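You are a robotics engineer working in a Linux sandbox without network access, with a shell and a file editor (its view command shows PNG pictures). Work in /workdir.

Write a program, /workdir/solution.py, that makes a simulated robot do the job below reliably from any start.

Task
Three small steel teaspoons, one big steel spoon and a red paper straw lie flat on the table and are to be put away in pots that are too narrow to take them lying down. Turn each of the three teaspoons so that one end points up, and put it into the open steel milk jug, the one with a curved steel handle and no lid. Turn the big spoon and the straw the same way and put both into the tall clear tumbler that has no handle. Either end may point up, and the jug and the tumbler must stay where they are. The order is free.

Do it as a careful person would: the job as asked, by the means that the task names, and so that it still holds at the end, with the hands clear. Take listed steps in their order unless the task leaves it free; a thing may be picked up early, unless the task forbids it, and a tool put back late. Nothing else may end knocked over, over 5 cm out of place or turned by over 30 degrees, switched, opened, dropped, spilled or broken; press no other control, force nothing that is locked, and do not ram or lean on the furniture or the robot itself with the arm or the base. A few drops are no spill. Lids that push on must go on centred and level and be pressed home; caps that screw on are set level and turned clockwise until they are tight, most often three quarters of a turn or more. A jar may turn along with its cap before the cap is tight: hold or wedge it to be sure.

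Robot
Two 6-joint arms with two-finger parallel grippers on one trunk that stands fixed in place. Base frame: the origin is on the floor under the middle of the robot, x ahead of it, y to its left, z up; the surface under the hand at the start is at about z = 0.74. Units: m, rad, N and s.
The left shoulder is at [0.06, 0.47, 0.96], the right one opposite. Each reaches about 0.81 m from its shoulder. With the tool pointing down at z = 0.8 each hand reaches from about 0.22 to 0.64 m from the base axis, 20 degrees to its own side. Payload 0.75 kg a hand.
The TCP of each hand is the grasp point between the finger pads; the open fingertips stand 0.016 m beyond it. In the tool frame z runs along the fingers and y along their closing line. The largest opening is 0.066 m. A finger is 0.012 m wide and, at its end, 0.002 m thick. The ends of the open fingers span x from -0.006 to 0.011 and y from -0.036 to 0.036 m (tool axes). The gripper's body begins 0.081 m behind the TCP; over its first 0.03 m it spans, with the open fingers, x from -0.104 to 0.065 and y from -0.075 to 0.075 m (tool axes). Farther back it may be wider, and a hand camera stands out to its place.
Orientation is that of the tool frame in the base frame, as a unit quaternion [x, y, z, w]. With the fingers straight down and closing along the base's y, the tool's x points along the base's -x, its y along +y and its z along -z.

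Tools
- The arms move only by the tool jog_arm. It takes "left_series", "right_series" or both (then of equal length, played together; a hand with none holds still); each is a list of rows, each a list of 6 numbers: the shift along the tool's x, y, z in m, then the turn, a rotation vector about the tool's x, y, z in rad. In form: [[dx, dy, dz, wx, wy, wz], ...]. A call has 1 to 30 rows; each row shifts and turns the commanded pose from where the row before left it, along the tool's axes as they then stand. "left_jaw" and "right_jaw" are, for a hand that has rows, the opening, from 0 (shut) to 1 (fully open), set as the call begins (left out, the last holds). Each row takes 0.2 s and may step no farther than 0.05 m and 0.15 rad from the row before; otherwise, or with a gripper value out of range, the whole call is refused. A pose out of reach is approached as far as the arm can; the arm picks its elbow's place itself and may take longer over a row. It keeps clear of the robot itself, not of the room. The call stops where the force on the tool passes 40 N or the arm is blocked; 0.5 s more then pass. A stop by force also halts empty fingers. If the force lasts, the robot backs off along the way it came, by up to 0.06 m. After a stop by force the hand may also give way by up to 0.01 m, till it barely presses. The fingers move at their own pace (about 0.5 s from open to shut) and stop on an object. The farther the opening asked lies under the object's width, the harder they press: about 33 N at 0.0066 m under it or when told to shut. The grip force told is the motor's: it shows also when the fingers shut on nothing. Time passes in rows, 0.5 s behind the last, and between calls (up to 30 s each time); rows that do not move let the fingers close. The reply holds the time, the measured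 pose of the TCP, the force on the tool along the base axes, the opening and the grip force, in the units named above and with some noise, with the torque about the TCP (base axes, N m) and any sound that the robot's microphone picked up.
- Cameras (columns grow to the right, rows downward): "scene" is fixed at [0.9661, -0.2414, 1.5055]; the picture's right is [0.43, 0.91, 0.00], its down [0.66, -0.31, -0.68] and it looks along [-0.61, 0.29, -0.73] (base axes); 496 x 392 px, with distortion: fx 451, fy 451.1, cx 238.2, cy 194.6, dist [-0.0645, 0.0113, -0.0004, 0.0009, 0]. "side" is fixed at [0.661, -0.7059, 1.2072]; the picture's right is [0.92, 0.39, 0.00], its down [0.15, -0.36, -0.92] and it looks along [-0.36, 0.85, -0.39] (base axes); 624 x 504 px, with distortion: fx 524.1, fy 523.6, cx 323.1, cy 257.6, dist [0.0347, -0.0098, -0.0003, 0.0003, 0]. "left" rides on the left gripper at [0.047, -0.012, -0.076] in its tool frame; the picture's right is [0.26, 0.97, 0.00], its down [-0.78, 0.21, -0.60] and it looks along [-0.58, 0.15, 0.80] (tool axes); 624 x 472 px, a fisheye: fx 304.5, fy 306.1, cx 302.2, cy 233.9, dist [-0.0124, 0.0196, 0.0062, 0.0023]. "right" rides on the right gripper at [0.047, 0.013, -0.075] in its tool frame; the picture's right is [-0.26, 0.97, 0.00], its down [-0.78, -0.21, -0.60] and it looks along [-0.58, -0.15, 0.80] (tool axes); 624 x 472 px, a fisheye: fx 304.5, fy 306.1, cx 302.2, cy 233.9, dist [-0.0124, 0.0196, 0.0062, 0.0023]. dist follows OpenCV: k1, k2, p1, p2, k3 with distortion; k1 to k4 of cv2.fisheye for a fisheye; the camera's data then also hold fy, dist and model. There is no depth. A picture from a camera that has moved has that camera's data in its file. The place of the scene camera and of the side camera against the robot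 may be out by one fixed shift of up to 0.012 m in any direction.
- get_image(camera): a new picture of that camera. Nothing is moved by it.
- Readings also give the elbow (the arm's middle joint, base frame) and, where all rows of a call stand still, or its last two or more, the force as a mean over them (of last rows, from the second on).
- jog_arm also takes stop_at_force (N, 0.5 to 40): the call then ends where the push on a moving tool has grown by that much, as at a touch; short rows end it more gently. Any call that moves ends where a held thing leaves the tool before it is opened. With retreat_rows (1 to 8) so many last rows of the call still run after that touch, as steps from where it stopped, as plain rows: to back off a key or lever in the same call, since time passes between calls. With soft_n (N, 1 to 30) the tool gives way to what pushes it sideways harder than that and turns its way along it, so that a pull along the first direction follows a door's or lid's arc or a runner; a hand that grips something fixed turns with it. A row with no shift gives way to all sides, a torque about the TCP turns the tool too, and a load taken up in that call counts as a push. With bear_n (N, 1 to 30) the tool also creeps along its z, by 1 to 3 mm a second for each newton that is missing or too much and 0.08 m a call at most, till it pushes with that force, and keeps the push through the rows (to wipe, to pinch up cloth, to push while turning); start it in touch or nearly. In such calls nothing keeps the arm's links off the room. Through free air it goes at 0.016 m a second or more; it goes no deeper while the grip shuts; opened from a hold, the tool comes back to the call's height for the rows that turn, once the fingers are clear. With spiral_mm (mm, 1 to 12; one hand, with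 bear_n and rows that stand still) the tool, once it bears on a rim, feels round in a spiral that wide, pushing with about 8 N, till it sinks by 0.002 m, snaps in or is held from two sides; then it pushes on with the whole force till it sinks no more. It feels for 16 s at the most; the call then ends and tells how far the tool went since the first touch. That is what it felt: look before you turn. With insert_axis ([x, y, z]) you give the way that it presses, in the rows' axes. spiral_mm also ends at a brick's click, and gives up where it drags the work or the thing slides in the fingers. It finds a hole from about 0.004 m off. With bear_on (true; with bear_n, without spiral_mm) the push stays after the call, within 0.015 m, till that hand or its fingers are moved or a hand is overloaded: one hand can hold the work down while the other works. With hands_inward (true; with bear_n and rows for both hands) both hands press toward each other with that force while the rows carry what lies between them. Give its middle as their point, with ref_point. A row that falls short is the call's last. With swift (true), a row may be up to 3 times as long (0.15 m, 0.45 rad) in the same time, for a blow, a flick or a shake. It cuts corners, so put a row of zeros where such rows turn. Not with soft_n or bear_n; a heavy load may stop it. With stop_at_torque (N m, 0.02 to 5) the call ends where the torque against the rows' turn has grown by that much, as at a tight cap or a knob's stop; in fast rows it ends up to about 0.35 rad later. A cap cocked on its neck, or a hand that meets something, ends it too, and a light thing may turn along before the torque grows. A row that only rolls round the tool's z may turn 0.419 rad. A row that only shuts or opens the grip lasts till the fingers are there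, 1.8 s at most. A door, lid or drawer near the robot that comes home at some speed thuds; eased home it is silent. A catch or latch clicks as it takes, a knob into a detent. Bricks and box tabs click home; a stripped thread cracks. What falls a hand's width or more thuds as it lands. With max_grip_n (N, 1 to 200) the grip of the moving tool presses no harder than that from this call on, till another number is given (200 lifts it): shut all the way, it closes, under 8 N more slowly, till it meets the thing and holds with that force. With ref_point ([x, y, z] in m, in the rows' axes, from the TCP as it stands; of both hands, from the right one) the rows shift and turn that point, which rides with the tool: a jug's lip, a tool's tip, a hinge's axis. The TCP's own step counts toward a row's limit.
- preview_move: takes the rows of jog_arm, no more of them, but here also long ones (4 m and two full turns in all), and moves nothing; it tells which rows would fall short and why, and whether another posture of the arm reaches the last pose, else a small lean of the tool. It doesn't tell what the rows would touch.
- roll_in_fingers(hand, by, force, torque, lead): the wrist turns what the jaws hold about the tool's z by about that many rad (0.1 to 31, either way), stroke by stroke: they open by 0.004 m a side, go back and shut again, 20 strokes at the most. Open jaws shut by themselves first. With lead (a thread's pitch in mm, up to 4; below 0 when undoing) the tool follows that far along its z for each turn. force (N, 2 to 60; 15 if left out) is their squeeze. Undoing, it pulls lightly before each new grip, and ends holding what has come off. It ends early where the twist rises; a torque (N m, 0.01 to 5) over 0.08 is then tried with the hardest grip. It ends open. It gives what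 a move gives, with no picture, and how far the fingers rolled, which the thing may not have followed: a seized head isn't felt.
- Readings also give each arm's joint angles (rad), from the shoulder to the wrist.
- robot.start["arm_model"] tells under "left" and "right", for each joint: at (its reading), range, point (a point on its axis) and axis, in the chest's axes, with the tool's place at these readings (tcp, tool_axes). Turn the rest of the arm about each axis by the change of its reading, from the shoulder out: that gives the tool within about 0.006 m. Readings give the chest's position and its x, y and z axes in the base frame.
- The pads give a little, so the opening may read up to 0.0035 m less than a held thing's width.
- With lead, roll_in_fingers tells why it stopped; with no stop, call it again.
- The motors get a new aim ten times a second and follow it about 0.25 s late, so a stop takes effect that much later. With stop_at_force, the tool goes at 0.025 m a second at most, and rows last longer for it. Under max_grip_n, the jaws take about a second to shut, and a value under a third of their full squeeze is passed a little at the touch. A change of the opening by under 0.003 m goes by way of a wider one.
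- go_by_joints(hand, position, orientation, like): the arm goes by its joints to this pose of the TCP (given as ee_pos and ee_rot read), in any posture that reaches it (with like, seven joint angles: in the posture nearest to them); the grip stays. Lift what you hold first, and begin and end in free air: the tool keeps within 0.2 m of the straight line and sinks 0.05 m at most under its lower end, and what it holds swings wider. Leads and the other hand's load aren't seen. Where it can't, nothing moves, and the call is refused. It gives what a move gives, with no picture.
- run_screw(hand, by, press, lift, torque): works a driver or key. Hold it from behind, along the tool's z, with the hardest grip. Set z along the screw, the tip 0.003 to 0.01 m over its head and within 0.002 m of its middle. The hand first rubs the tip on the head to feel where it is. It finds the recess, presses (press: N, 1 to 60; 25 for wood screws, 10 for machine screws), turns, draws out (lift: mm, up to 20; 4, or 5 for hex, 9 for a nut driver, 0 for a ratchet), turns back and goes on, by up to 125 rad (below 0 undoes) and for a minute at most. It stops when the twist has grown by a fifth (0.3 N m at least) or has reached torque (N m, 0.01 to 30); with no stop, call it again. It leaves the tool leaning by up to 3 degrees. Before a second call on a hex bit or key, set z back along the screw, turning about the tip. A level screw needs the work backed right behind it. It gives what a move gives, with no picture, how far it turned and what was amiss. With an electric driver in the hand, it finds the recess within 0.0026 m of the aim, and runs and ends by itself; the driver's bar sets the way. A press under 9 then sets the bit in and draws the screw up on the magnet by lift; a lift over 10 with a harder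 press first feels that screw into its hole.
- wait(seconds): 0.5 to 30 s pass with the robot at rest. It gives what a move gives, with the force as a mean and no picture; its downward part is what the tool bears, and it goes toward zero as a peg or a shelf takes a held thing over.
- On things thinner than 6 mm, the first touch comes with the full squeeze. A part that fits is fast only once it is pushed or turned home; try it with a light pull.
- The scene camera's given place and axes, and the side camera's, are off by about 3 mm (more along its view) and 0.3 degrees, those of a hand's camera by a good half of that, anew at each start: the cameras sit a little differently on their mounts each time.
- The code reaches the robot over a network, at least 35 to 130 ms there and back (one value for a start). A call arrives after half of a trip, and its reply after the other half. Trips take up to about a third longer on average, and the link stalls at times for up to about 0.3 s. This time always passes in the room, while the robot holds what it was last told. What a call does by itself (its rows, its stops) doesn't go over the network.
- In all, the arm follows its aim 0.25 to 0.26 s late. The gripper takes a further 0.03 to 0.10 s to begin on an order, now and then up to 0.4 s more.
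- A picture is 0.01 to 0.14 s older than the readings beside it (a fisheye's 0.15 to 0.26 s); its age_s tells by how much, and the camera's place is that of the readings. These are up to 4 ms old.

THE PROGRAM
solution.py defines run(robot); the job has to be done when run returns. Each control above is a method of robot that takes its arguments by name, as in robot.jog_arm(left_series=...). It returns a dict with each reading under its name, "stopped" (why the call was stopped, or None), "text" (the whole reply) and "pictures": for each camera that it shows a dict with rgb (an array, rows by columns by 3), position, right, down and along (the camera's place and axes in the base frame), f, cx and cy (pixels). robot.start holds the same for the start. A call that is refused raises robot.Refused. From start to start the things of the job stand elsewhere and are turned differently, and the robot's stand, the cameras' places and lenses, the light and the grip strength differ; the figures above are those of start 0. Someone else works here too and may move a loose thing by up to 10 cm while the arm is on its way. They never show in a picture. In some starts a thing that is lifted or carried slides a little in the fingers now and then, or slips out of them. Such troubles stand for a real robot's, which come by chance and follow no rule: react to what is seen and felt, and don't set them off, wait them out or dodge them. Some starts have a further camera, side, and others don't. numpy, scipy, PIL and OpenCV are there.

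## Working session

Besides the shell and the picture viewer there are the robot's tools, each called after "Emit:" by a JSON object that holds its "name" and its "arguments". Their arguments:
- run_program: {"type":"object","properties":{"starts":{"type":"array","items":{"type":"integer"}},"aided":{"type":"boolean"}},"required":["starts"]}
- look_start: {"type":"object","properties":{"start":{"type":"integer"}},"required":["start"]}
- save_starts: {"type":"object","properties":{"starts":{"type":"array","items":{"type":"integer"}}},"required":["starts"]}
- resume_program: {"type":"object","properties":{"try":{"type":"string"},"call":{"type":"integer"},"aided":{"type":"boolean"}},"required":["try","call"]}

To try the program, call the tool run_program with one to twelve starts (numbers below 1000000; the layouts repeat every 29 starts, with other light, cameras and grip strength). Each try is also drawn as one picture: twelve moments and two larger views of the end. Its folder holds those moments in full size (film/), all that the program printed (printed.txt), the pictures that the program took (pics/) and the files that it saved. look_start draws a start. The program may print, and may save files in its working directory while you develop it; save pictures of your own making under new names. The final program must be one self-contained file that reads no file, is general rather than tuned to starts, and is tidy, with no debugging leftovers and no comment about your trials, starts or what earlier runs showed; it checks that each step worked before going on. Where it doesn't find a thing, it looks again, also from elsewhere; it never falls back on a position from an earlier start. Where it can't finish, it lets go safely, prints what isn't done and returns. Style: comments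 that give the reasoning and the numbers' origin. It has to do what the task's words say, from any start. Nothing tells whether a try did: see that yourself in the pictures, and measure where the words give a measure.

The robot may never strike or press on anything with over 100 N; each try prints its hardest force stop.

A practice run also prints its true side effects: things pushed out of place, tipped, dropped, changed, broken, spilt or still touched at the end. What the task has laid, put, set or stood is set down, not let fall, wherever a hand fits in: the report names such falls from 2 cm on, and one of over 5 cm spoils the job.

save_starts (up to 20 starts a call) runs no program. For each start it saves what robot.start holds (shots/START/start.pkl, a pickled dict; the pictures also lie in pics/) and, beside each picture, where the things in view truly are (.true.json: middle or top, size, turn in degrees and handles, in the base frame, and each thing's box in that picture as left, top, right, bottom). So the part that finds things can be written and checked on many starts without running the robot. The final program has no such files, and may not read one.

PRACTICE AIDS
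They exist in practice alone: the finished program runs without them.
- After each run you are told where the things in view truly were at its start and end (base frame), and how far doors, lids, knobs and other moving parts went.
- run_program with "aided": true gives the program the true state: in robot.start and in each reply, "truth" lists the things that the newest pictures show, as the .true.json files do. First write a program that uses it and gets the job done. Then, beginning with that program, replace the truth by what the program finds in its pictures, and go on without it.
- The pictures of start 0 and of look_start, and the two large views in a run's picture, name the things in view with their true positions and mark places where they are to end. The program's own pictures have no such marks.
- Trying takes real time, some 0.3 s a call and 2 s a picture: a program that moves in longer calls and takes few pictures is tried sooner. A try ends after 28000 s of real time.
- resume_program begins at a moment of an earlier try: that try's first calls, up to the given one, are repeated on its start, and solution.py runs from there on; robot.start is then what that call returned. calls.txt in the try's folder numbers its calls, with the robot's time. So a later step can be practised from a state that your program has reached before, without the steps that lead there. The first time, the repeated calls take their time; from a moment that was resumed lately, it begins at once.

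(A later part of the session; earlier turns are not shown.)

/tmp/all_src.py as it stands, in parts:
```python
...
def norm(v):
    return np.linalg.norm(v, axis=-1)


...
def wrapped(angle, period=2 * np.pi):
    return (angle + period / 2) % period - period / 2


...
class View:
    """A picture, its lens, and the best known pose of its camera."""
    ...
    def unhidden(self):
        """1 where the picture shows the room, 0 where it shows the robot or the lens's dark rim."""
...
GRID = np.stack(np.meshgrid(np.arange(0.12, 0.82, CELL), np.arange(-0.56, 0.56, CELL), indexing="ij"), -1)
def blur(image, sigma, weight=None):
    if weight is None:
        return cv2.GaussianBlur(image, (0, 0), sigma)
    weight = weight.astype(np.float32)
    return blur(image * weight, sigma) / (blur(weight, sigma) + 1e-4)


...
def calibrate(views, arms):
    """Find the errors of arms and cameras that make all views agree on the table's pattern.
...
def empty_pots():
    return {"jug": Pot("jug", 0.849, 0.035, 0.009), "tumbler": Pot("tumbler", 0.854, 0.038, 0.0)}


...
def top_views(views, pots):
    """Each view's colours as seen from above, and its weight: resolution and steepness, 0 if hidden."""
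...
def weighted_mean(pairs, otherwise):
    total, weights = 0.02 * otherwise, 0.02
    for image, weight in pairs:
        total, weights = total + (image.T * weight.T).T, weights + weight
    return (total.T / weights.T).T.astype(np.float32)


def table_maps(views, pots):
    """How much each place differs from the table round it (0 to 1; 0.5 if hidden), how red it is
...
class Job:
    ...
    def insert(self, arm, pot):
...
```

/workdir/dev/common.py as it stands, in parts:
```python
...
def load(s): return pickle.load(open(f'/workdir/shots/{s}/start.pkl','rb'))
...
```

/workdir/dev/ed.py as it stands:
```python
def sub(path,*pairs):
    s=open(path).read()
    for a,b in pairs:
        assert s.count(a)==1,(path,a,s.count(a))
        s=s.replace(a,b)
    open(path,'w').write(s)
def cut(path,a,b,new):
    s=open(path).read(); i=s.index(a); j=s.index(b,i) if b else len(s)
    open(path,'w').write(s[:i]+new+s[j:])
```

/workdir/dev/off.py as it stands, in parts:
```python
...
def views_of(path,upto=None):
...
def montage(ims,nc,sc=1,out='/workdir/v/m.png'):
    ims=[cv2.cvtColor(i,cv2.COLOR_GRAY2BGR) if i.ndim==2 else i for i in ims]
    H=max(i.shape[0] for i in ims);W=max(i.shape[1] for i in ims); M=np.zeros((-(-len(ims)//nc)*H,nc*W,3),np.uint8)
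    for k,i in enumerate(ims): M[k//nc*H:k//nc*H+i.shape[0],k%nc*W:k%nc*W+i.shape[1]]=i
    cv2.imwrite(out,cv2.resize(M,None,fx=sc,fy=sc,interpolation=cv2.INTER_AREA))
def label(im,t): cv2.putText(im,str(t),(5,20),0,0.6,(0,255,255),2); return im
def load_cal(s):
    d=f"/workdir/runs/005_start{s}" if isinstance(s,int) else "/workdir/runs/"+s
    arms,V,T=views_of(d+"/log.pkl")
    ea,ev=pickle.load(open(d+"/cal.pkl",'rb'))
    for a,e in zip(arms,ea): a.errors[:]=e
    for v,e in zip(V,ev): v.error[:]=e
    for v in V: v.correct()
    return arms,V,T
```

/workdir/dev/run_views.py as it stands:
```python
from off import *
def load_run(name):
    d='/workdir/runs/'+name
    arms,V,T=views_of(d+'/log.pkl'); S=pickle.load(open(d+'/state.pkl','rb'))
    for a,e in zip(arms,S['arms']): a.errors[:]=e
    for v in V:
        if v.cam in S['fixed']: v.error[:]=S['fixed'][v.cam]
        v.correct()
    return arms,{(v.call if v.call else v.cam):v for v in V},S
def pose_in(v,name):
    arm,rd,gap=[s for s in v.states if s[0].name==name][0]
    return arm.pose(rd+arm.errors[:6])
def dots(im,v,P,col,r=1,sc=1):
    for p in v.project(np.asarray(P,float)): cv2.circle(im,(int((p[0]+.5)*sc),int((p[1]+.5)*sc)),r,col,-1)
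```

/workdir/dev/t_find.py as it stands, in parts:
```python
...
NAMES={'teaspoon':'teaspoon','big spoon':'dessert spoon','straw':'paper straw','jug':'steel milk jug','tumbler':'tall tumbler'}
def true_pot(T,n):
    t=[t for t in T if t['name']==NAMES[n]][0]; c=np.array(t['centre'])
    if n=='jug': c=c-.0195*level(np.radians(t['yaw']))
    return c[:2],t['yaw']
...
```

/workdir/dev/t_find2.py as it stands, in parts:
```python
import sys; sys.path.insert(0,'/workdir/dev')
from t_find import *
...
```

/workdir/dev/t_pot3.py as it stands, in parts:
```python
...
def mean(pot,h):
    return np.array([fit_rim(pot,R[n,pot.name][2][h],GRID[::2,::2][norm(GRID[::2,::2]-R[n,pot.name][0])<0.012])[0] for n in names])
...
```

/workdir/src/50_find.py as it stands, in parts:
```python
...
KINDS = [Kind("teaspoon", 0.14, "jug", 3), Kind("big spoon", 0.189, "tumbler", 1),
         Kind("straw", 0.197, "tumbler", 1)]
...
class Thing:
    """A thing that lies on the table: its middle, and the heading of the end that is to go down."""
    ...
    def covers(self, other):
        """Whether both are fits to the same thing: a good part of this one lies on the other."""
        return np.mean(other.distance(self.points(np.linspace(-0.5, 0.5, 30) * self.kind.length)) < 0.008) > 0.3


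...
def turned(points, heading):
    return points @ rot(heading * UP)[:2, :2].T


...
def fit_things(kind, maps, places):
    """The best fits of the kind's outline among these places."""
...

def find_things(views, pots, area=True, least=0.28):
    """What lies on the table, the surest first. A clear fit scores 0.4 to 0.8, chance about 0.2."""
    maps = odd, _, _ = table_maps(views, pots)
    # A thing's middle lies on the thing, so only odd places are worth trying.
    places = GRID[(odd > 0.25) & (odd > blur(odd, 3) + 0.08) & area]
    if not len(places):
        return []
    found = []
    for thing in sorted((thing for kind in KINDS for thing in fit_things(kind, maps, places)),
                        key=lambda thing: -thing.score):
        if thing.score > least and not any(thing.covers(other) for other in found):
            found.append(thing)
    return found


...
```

View /workdir/v/m.png

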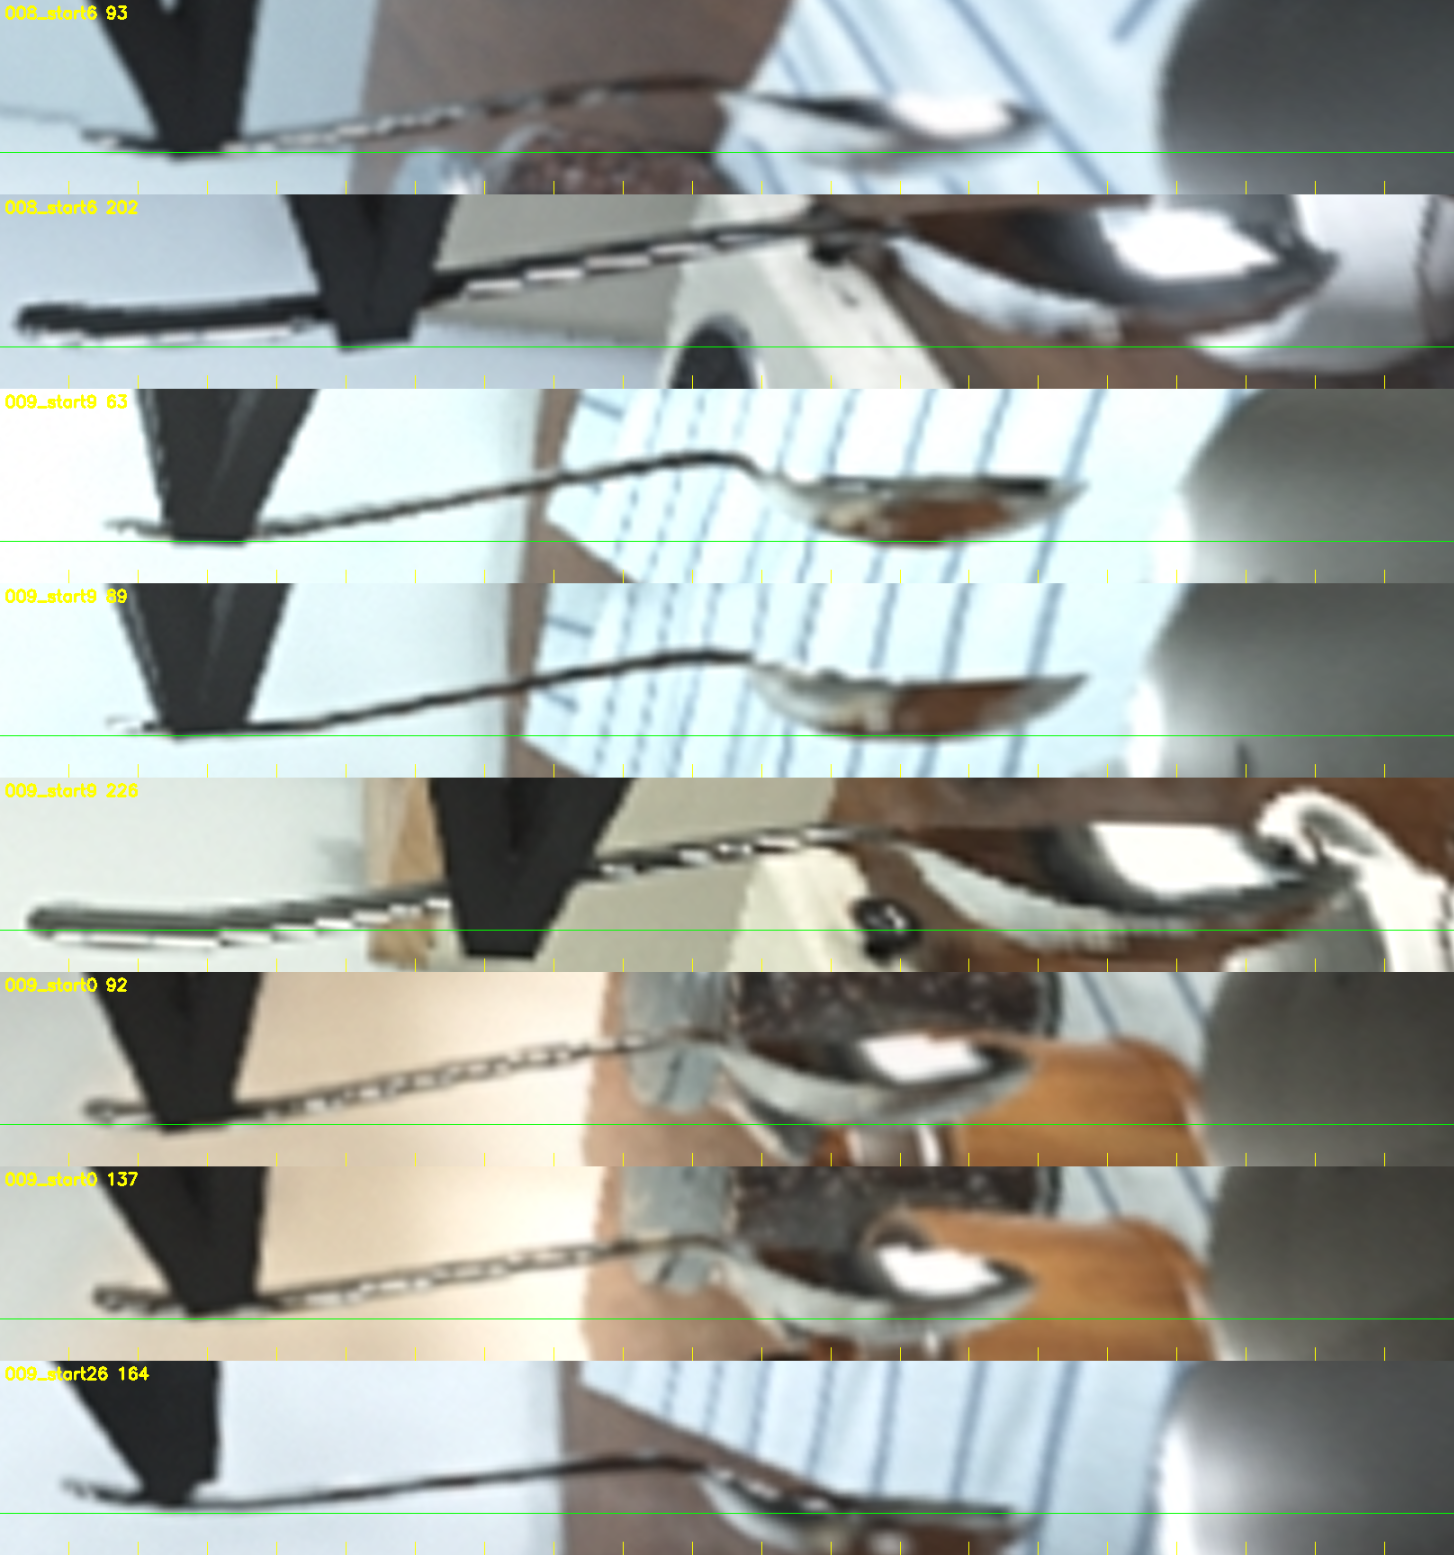

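```bash
cd /workdir; cat > dev/mk_cal.py <<'E'
import sys,os; sys.path.insert(0,'/workdir/dev')
from off import *
for name in sys.argv[1:]:
    d='/workdir/runs/'+name
    arms,V,T=views_of(d+'/log.pkl',45)
    if not os.path.exists(d+'/cal.pkl'):
        print(name,calibrate([v for v in V if v.call],arms)); pickle.dump(([a.errors for a in arms],[v.error for v in V]),open(d+'/cal.pkl','wb'))
E
python3 - <<'E'
import sys; sys.path.insert(0,'/workdir/dev')
from ed import *
sub('/workdir/dev/off.py',('arms,V,T=views_of(d+"/log.pkl")','arms,V,T=views_of(d+"/log.pkl",None if d.split("/")[-1][:3] in("005","007") else 45)'))
E
export OMP_NUM_THREADS=1; (python3 dev/mk_cal.py 009_start0 009_start9 & python3 dev/mk_cal.py 009_start11 009_start26; wait); cat dev/t_find.py dev/t_find2.py dev/mk_cache.py
```

```text
009_start11 0.8466611706512778
009_start26 0.8456539398862714
009_start0 0.7997208653175157
009_start9 0.8415007656967841
import sys; sys.path.insert(0,'/workdir/dev')
from off import *
NAMES={'teaspoon':'teaspoon','big spoon':'dessert spoon','straw':'paper straw','jug':'steel milk jug','tumbler':'tall tumbler'}
def true_pot(T,n):
    t=[t for t in T if t['name']==NAMES[n]][0]; c=np.array(t['centre'])
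    if n=='jug': c=c-.0195*level(np.radians(t['yaw']))
    return c[:2],t['yaw']
def err(T,th):
    t=min([t for t in T if t['name']==NAMES[th.kind.name]],key=lambda t:norm(np.array(t['centre'][:2])-th.place))
    per=360 if th.kind.is_spoon else 180
    return ((th.place-t['centre'][:2])*1000).round().astype(int).tolist(),round((np.degrees(th.heading)-t['yaw']+per/2)%per-per/2)
if __name__=='__main__':
  for s in sys.argv[1:]:
    arms,V,T=load_cal(s); V=[v for v in V if v.carrier or v.call>0]; t=time.time()
    pots=empty_pots(); edges=rim_edges(V,.851); out=''
    P=GRID[::2,::2].reshape(-1,2); P=P[(P[:,0]>.22)&(np.abs(P[:,1])<.45)]
    for n,p in pots.items():
        c,y=true_pot(T,n); o=true_pot(T,'jug' if n!='jug' else 'tumbler')[0]
        a=fit_rim(p,edges,P[norm(P-c)<.02]); b=fit_rim(p,edges,P[norm(P-o)<.02]); f=fit_rim(p,edges,P[(norm(P-o)>.03)&(norm(P-c)>.03)])
        p.place=a[1]; out+=f' {n} {a[0]:.2f} other {b[0]:.2f} false {f[0]:.2f} {((a[1]-c)*1000).round()} {(np.degrees(a[2])-y)%360:.0f}'
    print(s,out,'%.0f'%(time.time()-t))
    F=find_things(V,[pots['jug']])[:7]
    print('    ',' '.join(f'{th.kind.name[0]} {th.score:.2f} {err(T,th)}' if max(np.abs(err(T,th)[0]))<20 else f'X{th.kind.name[0]} {th.score:.2f} {th.place.round(2)}' for th in F),'%.0f'%(time.time()-t))
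import sys; sys.path.insert(0,'/workdir/dev')
from t_find import *
import off
for s in sys.argv[1:]:
    T,edges,maps=pickle.load(open(f'/tmp/cache_{s}.pkl','rb')); t=time.time(); pots=empty_pots(); out=''
    P=GRID[::2,::2].reshape(-1,2); P=P[(P[:,0]>.22)&(np.abs(P[:,1])<.45)]
    for n,p in pots.items():
        c,y=true_pot(T,n); o=true_pot(T,'jug' if n!='jug' else 'tumbler')[0]
        a=fit_rim(p,edges,P[norm(P-c)<.02]); b=fit_rim(p,edges,P[norm(P-o)<.02]); f=fit_rim(p,edges,P[(norm(P-o)>.04)&(norm(P-c)>.04)])
        p.place=a[1]; out+=f' {n} {a[0]:.2f} other {b[0]:.2f} false {f[0]:.2f} {((a[1]-c)*1000).round()} {(np.degrees(a[2])-y)%360:.0f}'
    print(s,out,'%.0f'%(time.time()-t))
    off.table_maps=lambda *a:maps
    F=find_things(None,None)[:7]
    print('    ',' '.join(f'{th.kind.name[0]} {th.score:.2f} {err(T,th)}' if max(np.abs(err(T,th)[0]))<20 else f'X{th.kind.name[0]} {th.score:.2f} {th.place.round(2)}' for th in F),'%.0f'%(time.time()-t))
import sys; sys.path.insert(0,'/workdir/dev')
from t_find import *
for s in sys.argv[1:]:
    arms,V,T=load_cal(s); V=[v for v in V if v.carrier or v.call>0]
    pots=empty_pots(); edges=rim_edges(V,.851); P=GRID[::2,::2].reshape(-1,2)
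    for n,p in pots.items(): p.place=fit_rim(p,edges,P[norm(P-true_pot(T,n)[0])<.02])[1]
    pickle.dump((T,edges,table_maps(V,[pots['jug']])),open(f'/tmp/cache_{s}.pkl','wb'))
```

```bash
cd /workdir; cat > dev/t_odd.py <<'E'
import sys; sys.path.insert(0,'/workdir/dev')
from t_find import *
ims=[]
for s in sys.argv[1:]:
    arms,V,T=load_cal(s); V=[v for v in V if v.call]
    pots=empty_pots(); pots['jug'].place=true_pot(T,'jug')[0]
    odd,red,hid=table_maps(V,[pots['jug']]); col=weighted_mean(list(top_views(V,[pots['jug']])),100.)
    sl=np.s_[0:200,130:420]
    ims+=[label(cv2.resize(np.clip(col[sl][:,:,::-1]*1.3,0,255).astype(np.uint8),None,fx=2.6,fy=2.6,interpolation=cv2.INTER_CUBIC),s),cv2.resize((odd[sl]*255).astype(np.uint8),None,fx=2.6,fy=2.6,interpolation=cv2.INTER_CUBIC)]
montage(ims,2)
E
python3 dev/t_odd.py 009_start0 009_start11 009_start9
```

```text
(no output)
```

View /workdir/v/m.png

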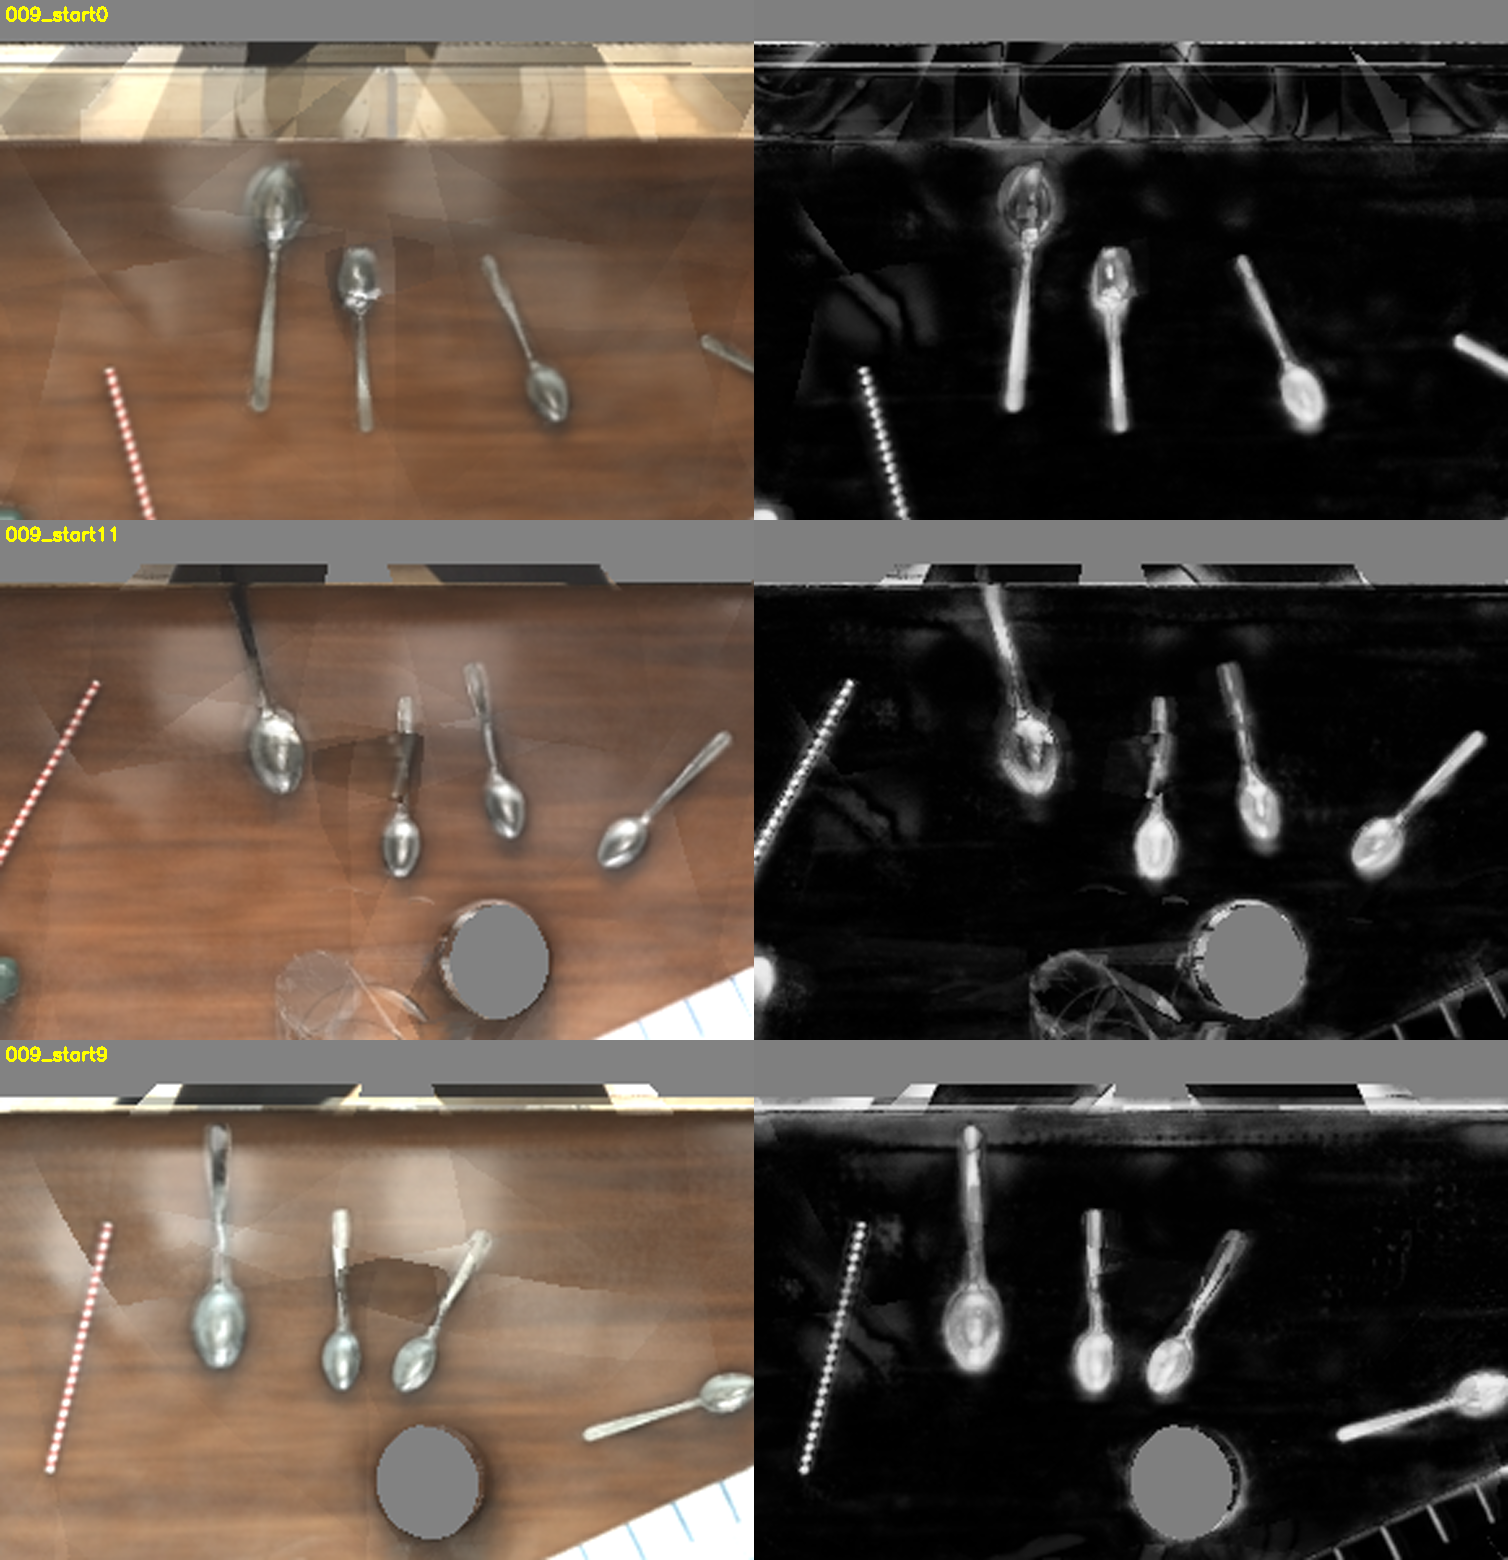

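```bash
cd /workdir; cat > dev/mk_sets.py <<'E'
"""pickle (views, truth, jug place) for each survey and close look of the runs"""
import sys,os; sys.path.insert(0,'/workdir/dev')
from t_find import *
from run_views import load_run
os.makedirs('/tmp/sets',exist_ok=True)
def slim(v):
    v.unhidden()
    return dict(rgb=v.rgb.astype(np.uint8),clear=v.clear.astype(np.uint8),**{k:getattr(v,k) for k in('focal','centre','dist','fisheye','place','axes','cam')})
def lying(V):
    T={}
    for v in V:
        for t in v.truth or []:
            if t['name'] in NAMES.values(): T[t['name'],tuple(np.round(t['centre'],2))]=t
    return list(T.values())
for name in sys.argv[1:]:
    d='/workdir/runs/'+name
    if os.path.exists(d+'/cal.pkl'):
        arms,V,T=load_cal(name); V=[v for v in V if (v.call if name[:3]>'007' else v.carrier or v.call>0)]
        pickle.dump(([slim(v) for v in V],T,None),open(f'/tmp/sets/S_{name}_0.pkl','wb'))
    if os.path.exists(d+'/state.pkl'):
        arms,V,S=load_run(name); T0=lying([v for k,v in V.items() if isinstance(k,str) or k<46])
        pots=[t for t in T0 if t['name'] in('steel milk jug','tall tumbler')]
        if not pots: continue
        for e in S['ev']:
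            if e[0]=='Job.sight_from_above':
                v=V[e[2]-1]; pickle.dump(([slim(v)],lying([v])+pots,e[3][2]),open(f'/tmp/sets/C_{name}_{e[2]}.pkl','wb'))
        for l in open(d+'/out.txt'):
            w=l.split()
            if len(w)>2 and w[2]=='Job.sight_from_above' and w[3]=='SETBACK':
                v=V[int(w[1])-1]; pickle.dump(([slim(v)],lying([v])+pots,None),open(f'/tmp/sets/C_{name}_{w[1]}.pkl','wb'))
            if len(w)>2 and w[2]=='Job.survey' and int(w[0])>10:
                W=[V[k] for k in V if isinstance(k,int) and int(w[0])<=k<int(w[1])]
                pickle.dump(([slim(v) for v in W],lying(W)+pots,None),open(f'/tmp/sets/L_{name}_{w[1]}.pkl','wb'))
E
cat > dev/t_sets.py <<'E'
import sys,os; sys.path.insert(0,'/workdir/dev')
from t_find import *
def load_set(f):
    D,T,th=pickle.load(open(f,'rb')); V=[]
    for d in D:
        v=View.__new__(View); vars(v).update(d); v.rgb=v.rgb.astype(np.float32); v.clear=v.clear.astype(np.float32); V.append(v)
    pots=empty_pots()
    for n,p in pots.items(): p.place=true_pot(T,n)[0]
    flat=[t for t in T if t['name'] in('teaspoon','dessert spoon','paper straw') and t['centre'][2]<0.77]
    return V,flat,pots,th
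def one(f):
    V,T,pots,th=load_set(f); t0=time.time(); close=len(V)==1
    area=np.min([norm(GRID-p.place) for p in pots.values()],0)>0.045
    if close:
        c=th['place'] if th else (V[0].place+V[0].axes[:,2]*0.22)[:2]
        area&=norm(GRID-c)<0.13
        T=[t for t in T if norm(np.array(t['centre'][:2])-c)<0.13]; T.sort(key=lambda t:norm(np.array(t['centre'][:2])-c))
    maps=table_maps(V,[pots['jug']]); places=likely_places(maps,area)
    F=sorted((x for k in KINDS for x in fit_things(k,maps,places)),key=lambda x:-x.score) if len(places) else []
    o='';S=[];C=[];E=[]
    def match(x,t): return NAMES[x.kind.name]==t['name'] and norm(x.place-t['centre'][:2])<0.016 and abs(wrapped(x.heading-np.radians(t['yaw']),np.pi*(1+x.kind.is_spoon)))<0.2
    for n,t in enumerate(T):
        k=[k for k in KINDS if NAMES[k.name]==t['name']][0]; tt=Thing(k,np.array(t['centre'][:2]),np.radians(t['yaw']))
        g=[x for x in F if match(x,t)]; b=[x for x in F if not match(x,t) and x.covers(tt)]
        s=g[0].score if g else 0; c=b[0].score if b else 0
        if not close or n==0: S.append(s); C.append(s-c)
        o+=f' {k.name[0]}{s*100:.0f}/{c*100:.0f}'
        if g and (not close or n==0): E.append(np.r_[turned(g[0].place-tt.place,-tt.heading)*1000,np.degrees(wrapped(g[0].heading-tt.heading,np.pi))])
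    allT=[Thing([k for k in KINDS if NAMES[k.name]==t['name']][0],np.array(t['centre'][:2]),np.radians(t['yaw'])) for t in load_set(f)[1]]
    X=[x for x in F if not any(x.covers(t) for t in allT)]
    x=X[0].score if X else 0
    if X: o+=f' X{X[0].kind.name[0]}{x*100:.0f} {X[0].place.round(2)}'
    return os.path.basename(f)[:-4]+o,S,C,x,time.time()-t0,E
if __name__=='__main__':
    from multiprocessing import Pool
    cv2.setNumThreads(1)
    fs=sorted(f for p in sys.argv[2:] for f in glob.glob('/tmp/sets/'+p+'*.pkl')); lim=float(sys.argv[1])
    R=Pool(2).map(one,fs,1)
    for o,S,C,x,t,E in R:
        if min(S+[1])<lim or min(C+[1])<0.15 or x>lim-0.2: print(o)
    S=np.concatenate([r[1] for r in R]);C=np.concatenate([r[2] for r in R]);X=[r[3] for r in R];E=np.array([e for r in R for e in r[5]])
    print(len(R),'true',np.percentile(S,[0,5,25,50]),'margin',np.percentile(C,[0,5,25,50]),'false',np.percentile(X,[50,90,100]),'t',np.mean([r[4] for r in R]).round(1),'err',E.mean(0).round(1),E.std(0).round(1))
E
python3 - <<'E'
import sys; sys.path.insert(0,'/workdir/dev')
from ed import *
sub('src/50_find.py',('''    maps = odd, _, _ = table_maps(views, pots)
    # A thing's middle lies on the thing, so only odd places are worth trying.
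    places = GRID[(odd > 0.25) & (odd > blur(odd, 3) + 0.08) & area]
''','''    maps = table_maps(views, pots)
    places = likely_places(maps, area)
'''),('''def find_things(''','''def likely_places(maps, area):
    """A thing's middle lies on the thing, so only odd places are worth trying."""
    odd = maps[0]
    return GRID[(odd > 0.25) & (odd > blur(odd, 3) + 0.08) & area]


def find_things('''))
E
export OMP_NUM_THREADS=1; (python3 dev/mk_sets.py $(cd runs; ls -d 005_* 007_* 008_* 009_start9) & python3 dev/mk_sets.py 009_start{0,11,26}; wait); ls /tmp/sets | cut -c1 | uniq -c; timeout 400 python3 dev/t_sets.py 0.4 S; timeout 200 python3 dev/t_sets.py 0.4 C
```

```text
     50 C
     29 L
     19 S
S_005_start10_0 t54/19 t56/20 t52/19 b40/35 s47/27 Xt18 [ 0.52 -0.42]
S_005_start11_0 t61/16 t61/19 t58/0 b26/26 s64/19 Xt23 [ 0.46 -0.34]
S_005_start13_0 t71/22 t63/20 t65/20 b40/34 s59/22 Xt21 [ 0.53 -0.46]
S_005_start16_0 t66/20 t60/22 t67/19 b52/33 s47/11 Xt23 [ 0.18 -0.26]
S_005_start1_0 t55/19 t46/22 t47/17 b40/24 s40/23 Xt22 [ 0.52 -0.52]
S_005_start21_0 t49/26 t49/17 t60/17 b45/24 s61/23 Xt24 [0.17 0.26]
S_005_start22_0 t62/18 t60/21 t69/18 b55/28 s59/18 Xt23 [ 0.52 -0.36]
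S_005_start25_0 t64/20 t62/19 t71/22 b50/31 s59/22 Xt25 [0.17 0.26]
S_005_start27_0 t57/20 t58/19 t61/21 b40/21 s67/24 Xt32 [0.17 0.14]
S_005_start5_0 t49/20 t52/27 t43/21 b45/30 s49/22 Xt25 [ 0.47 -0.46]
S_005_start6_0 t59/21 t63/18 t63/17 b51/33 s52/14 Xt24 [ 0.53 -0.46]
S_005_start7_0 t62/21 t55/18 t61/21 b39/23 s50/14 Xt23 [ 0.52 -0.52]
S_007_start13_0 t71/23 t53/19 t69/20 b38/32 s56/24 Xt19 [ 0.53 -0.45]
S_007_start25_0 t63/19 t62/19 t72/21 b51/28 s62/20 Xt21 [ 0.17 -0.27]
S_008_start6_0 t36/16 t66/19 t64/23 b55/33 s54/15 Xt21 [ 0.53 -0.44]
S_009_start0_0 t45/18 t55/18 t59/19 b33/32 s57/17 Xt18 [ 0.52 -0.35]
S_009_start11_0 t39/16 t39/14 t56/14 b25/21 s65/22 Xt23 [ 0.47 -0.44]
S_009_start26_0 t52/18 t55/21 t56/27 b44/23 s61/16 Xt23 [ 0.48 -0.4 ]
S_009_start9_0 t55/18 t44/17 t62/19 b42/28 s49/23 Xt22 [ 0.17 -0.23]
19 true [0.248 0.389 0.48  0.555] margin [0.001 0.064 0.24  0.37 ] false [0.226 0.248 0.324] t 15.1 err [-0.3 -0.1  0.1] [3.8 3.1 0.8]
C_008_start6_188 b50/42 Xb15 [ 0.47 -0.01]
C_009_start0_190 b28/34 Xb16 [ 0.42 -0.02]
C_009_start0_201 b34/39 Xb16 [ 0.4  -0.24]
C_009_start0_204 b25/31 Xb16 [ 0.4  -0.07]
C_009_start0_259 b0/27 Xt22 [ 0.26 -0.14]
C_009_start0_330 b0/29 Xt19 [ 0.27 -0.15]
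C_009_start0_376 b23/31 Xt16 [ 0.43 -0.09]
C_009_start0_493 b48/36 Xb17 [ 0.48 -0.11]
C_009_start11_144 t20/15 Xt13 [ 0.29 -0.06]
C_009_start11_190 t25/15 Xt15 [ 0.28 -0.06]
C_009_start11_278 t15/13 Xt16 [ 0.28 -0.06]
C_009_start11_324 t23/15 Xt15 [ 0.28 -0.07]
C_009_start11_370 t27/15 Xb15 [0.3  0.02]
C_009_start11_414 t23/15 Xt16 [ 0.28 -0.07]
C_009_start26_205 b31/31 Xt20 [0.17 0.1 ]
C_009_start26_277 b35/31 Xt20 [0.17 0.1 ]
C_009_start26_280 b47/40 Xt14 [ 0.26 -0.09]
C_009_start26_283 b47/42 Xt15 [ 0.25 -0.02]
C_009_start26_286 b51/50 Xt16 [ 0.24 -0.  ]
C_009_start26_298 b53/53 Xb15 [ 0.25 -0.01]
C_009_start9_212 b42/38 s0/15 Xb16 [ 0.32 -0.07]
C_009_start9_49 t62/22 Xb20 [0.48 0.21]
50 true [0.    0.174 0.343 0.563] margin [-0.286 -0.076  0.054  0.239] false [0.157 0.192 0.224] t 3.1 err [0.  0.1 0.3] [3.9 2.9 1.5]
```

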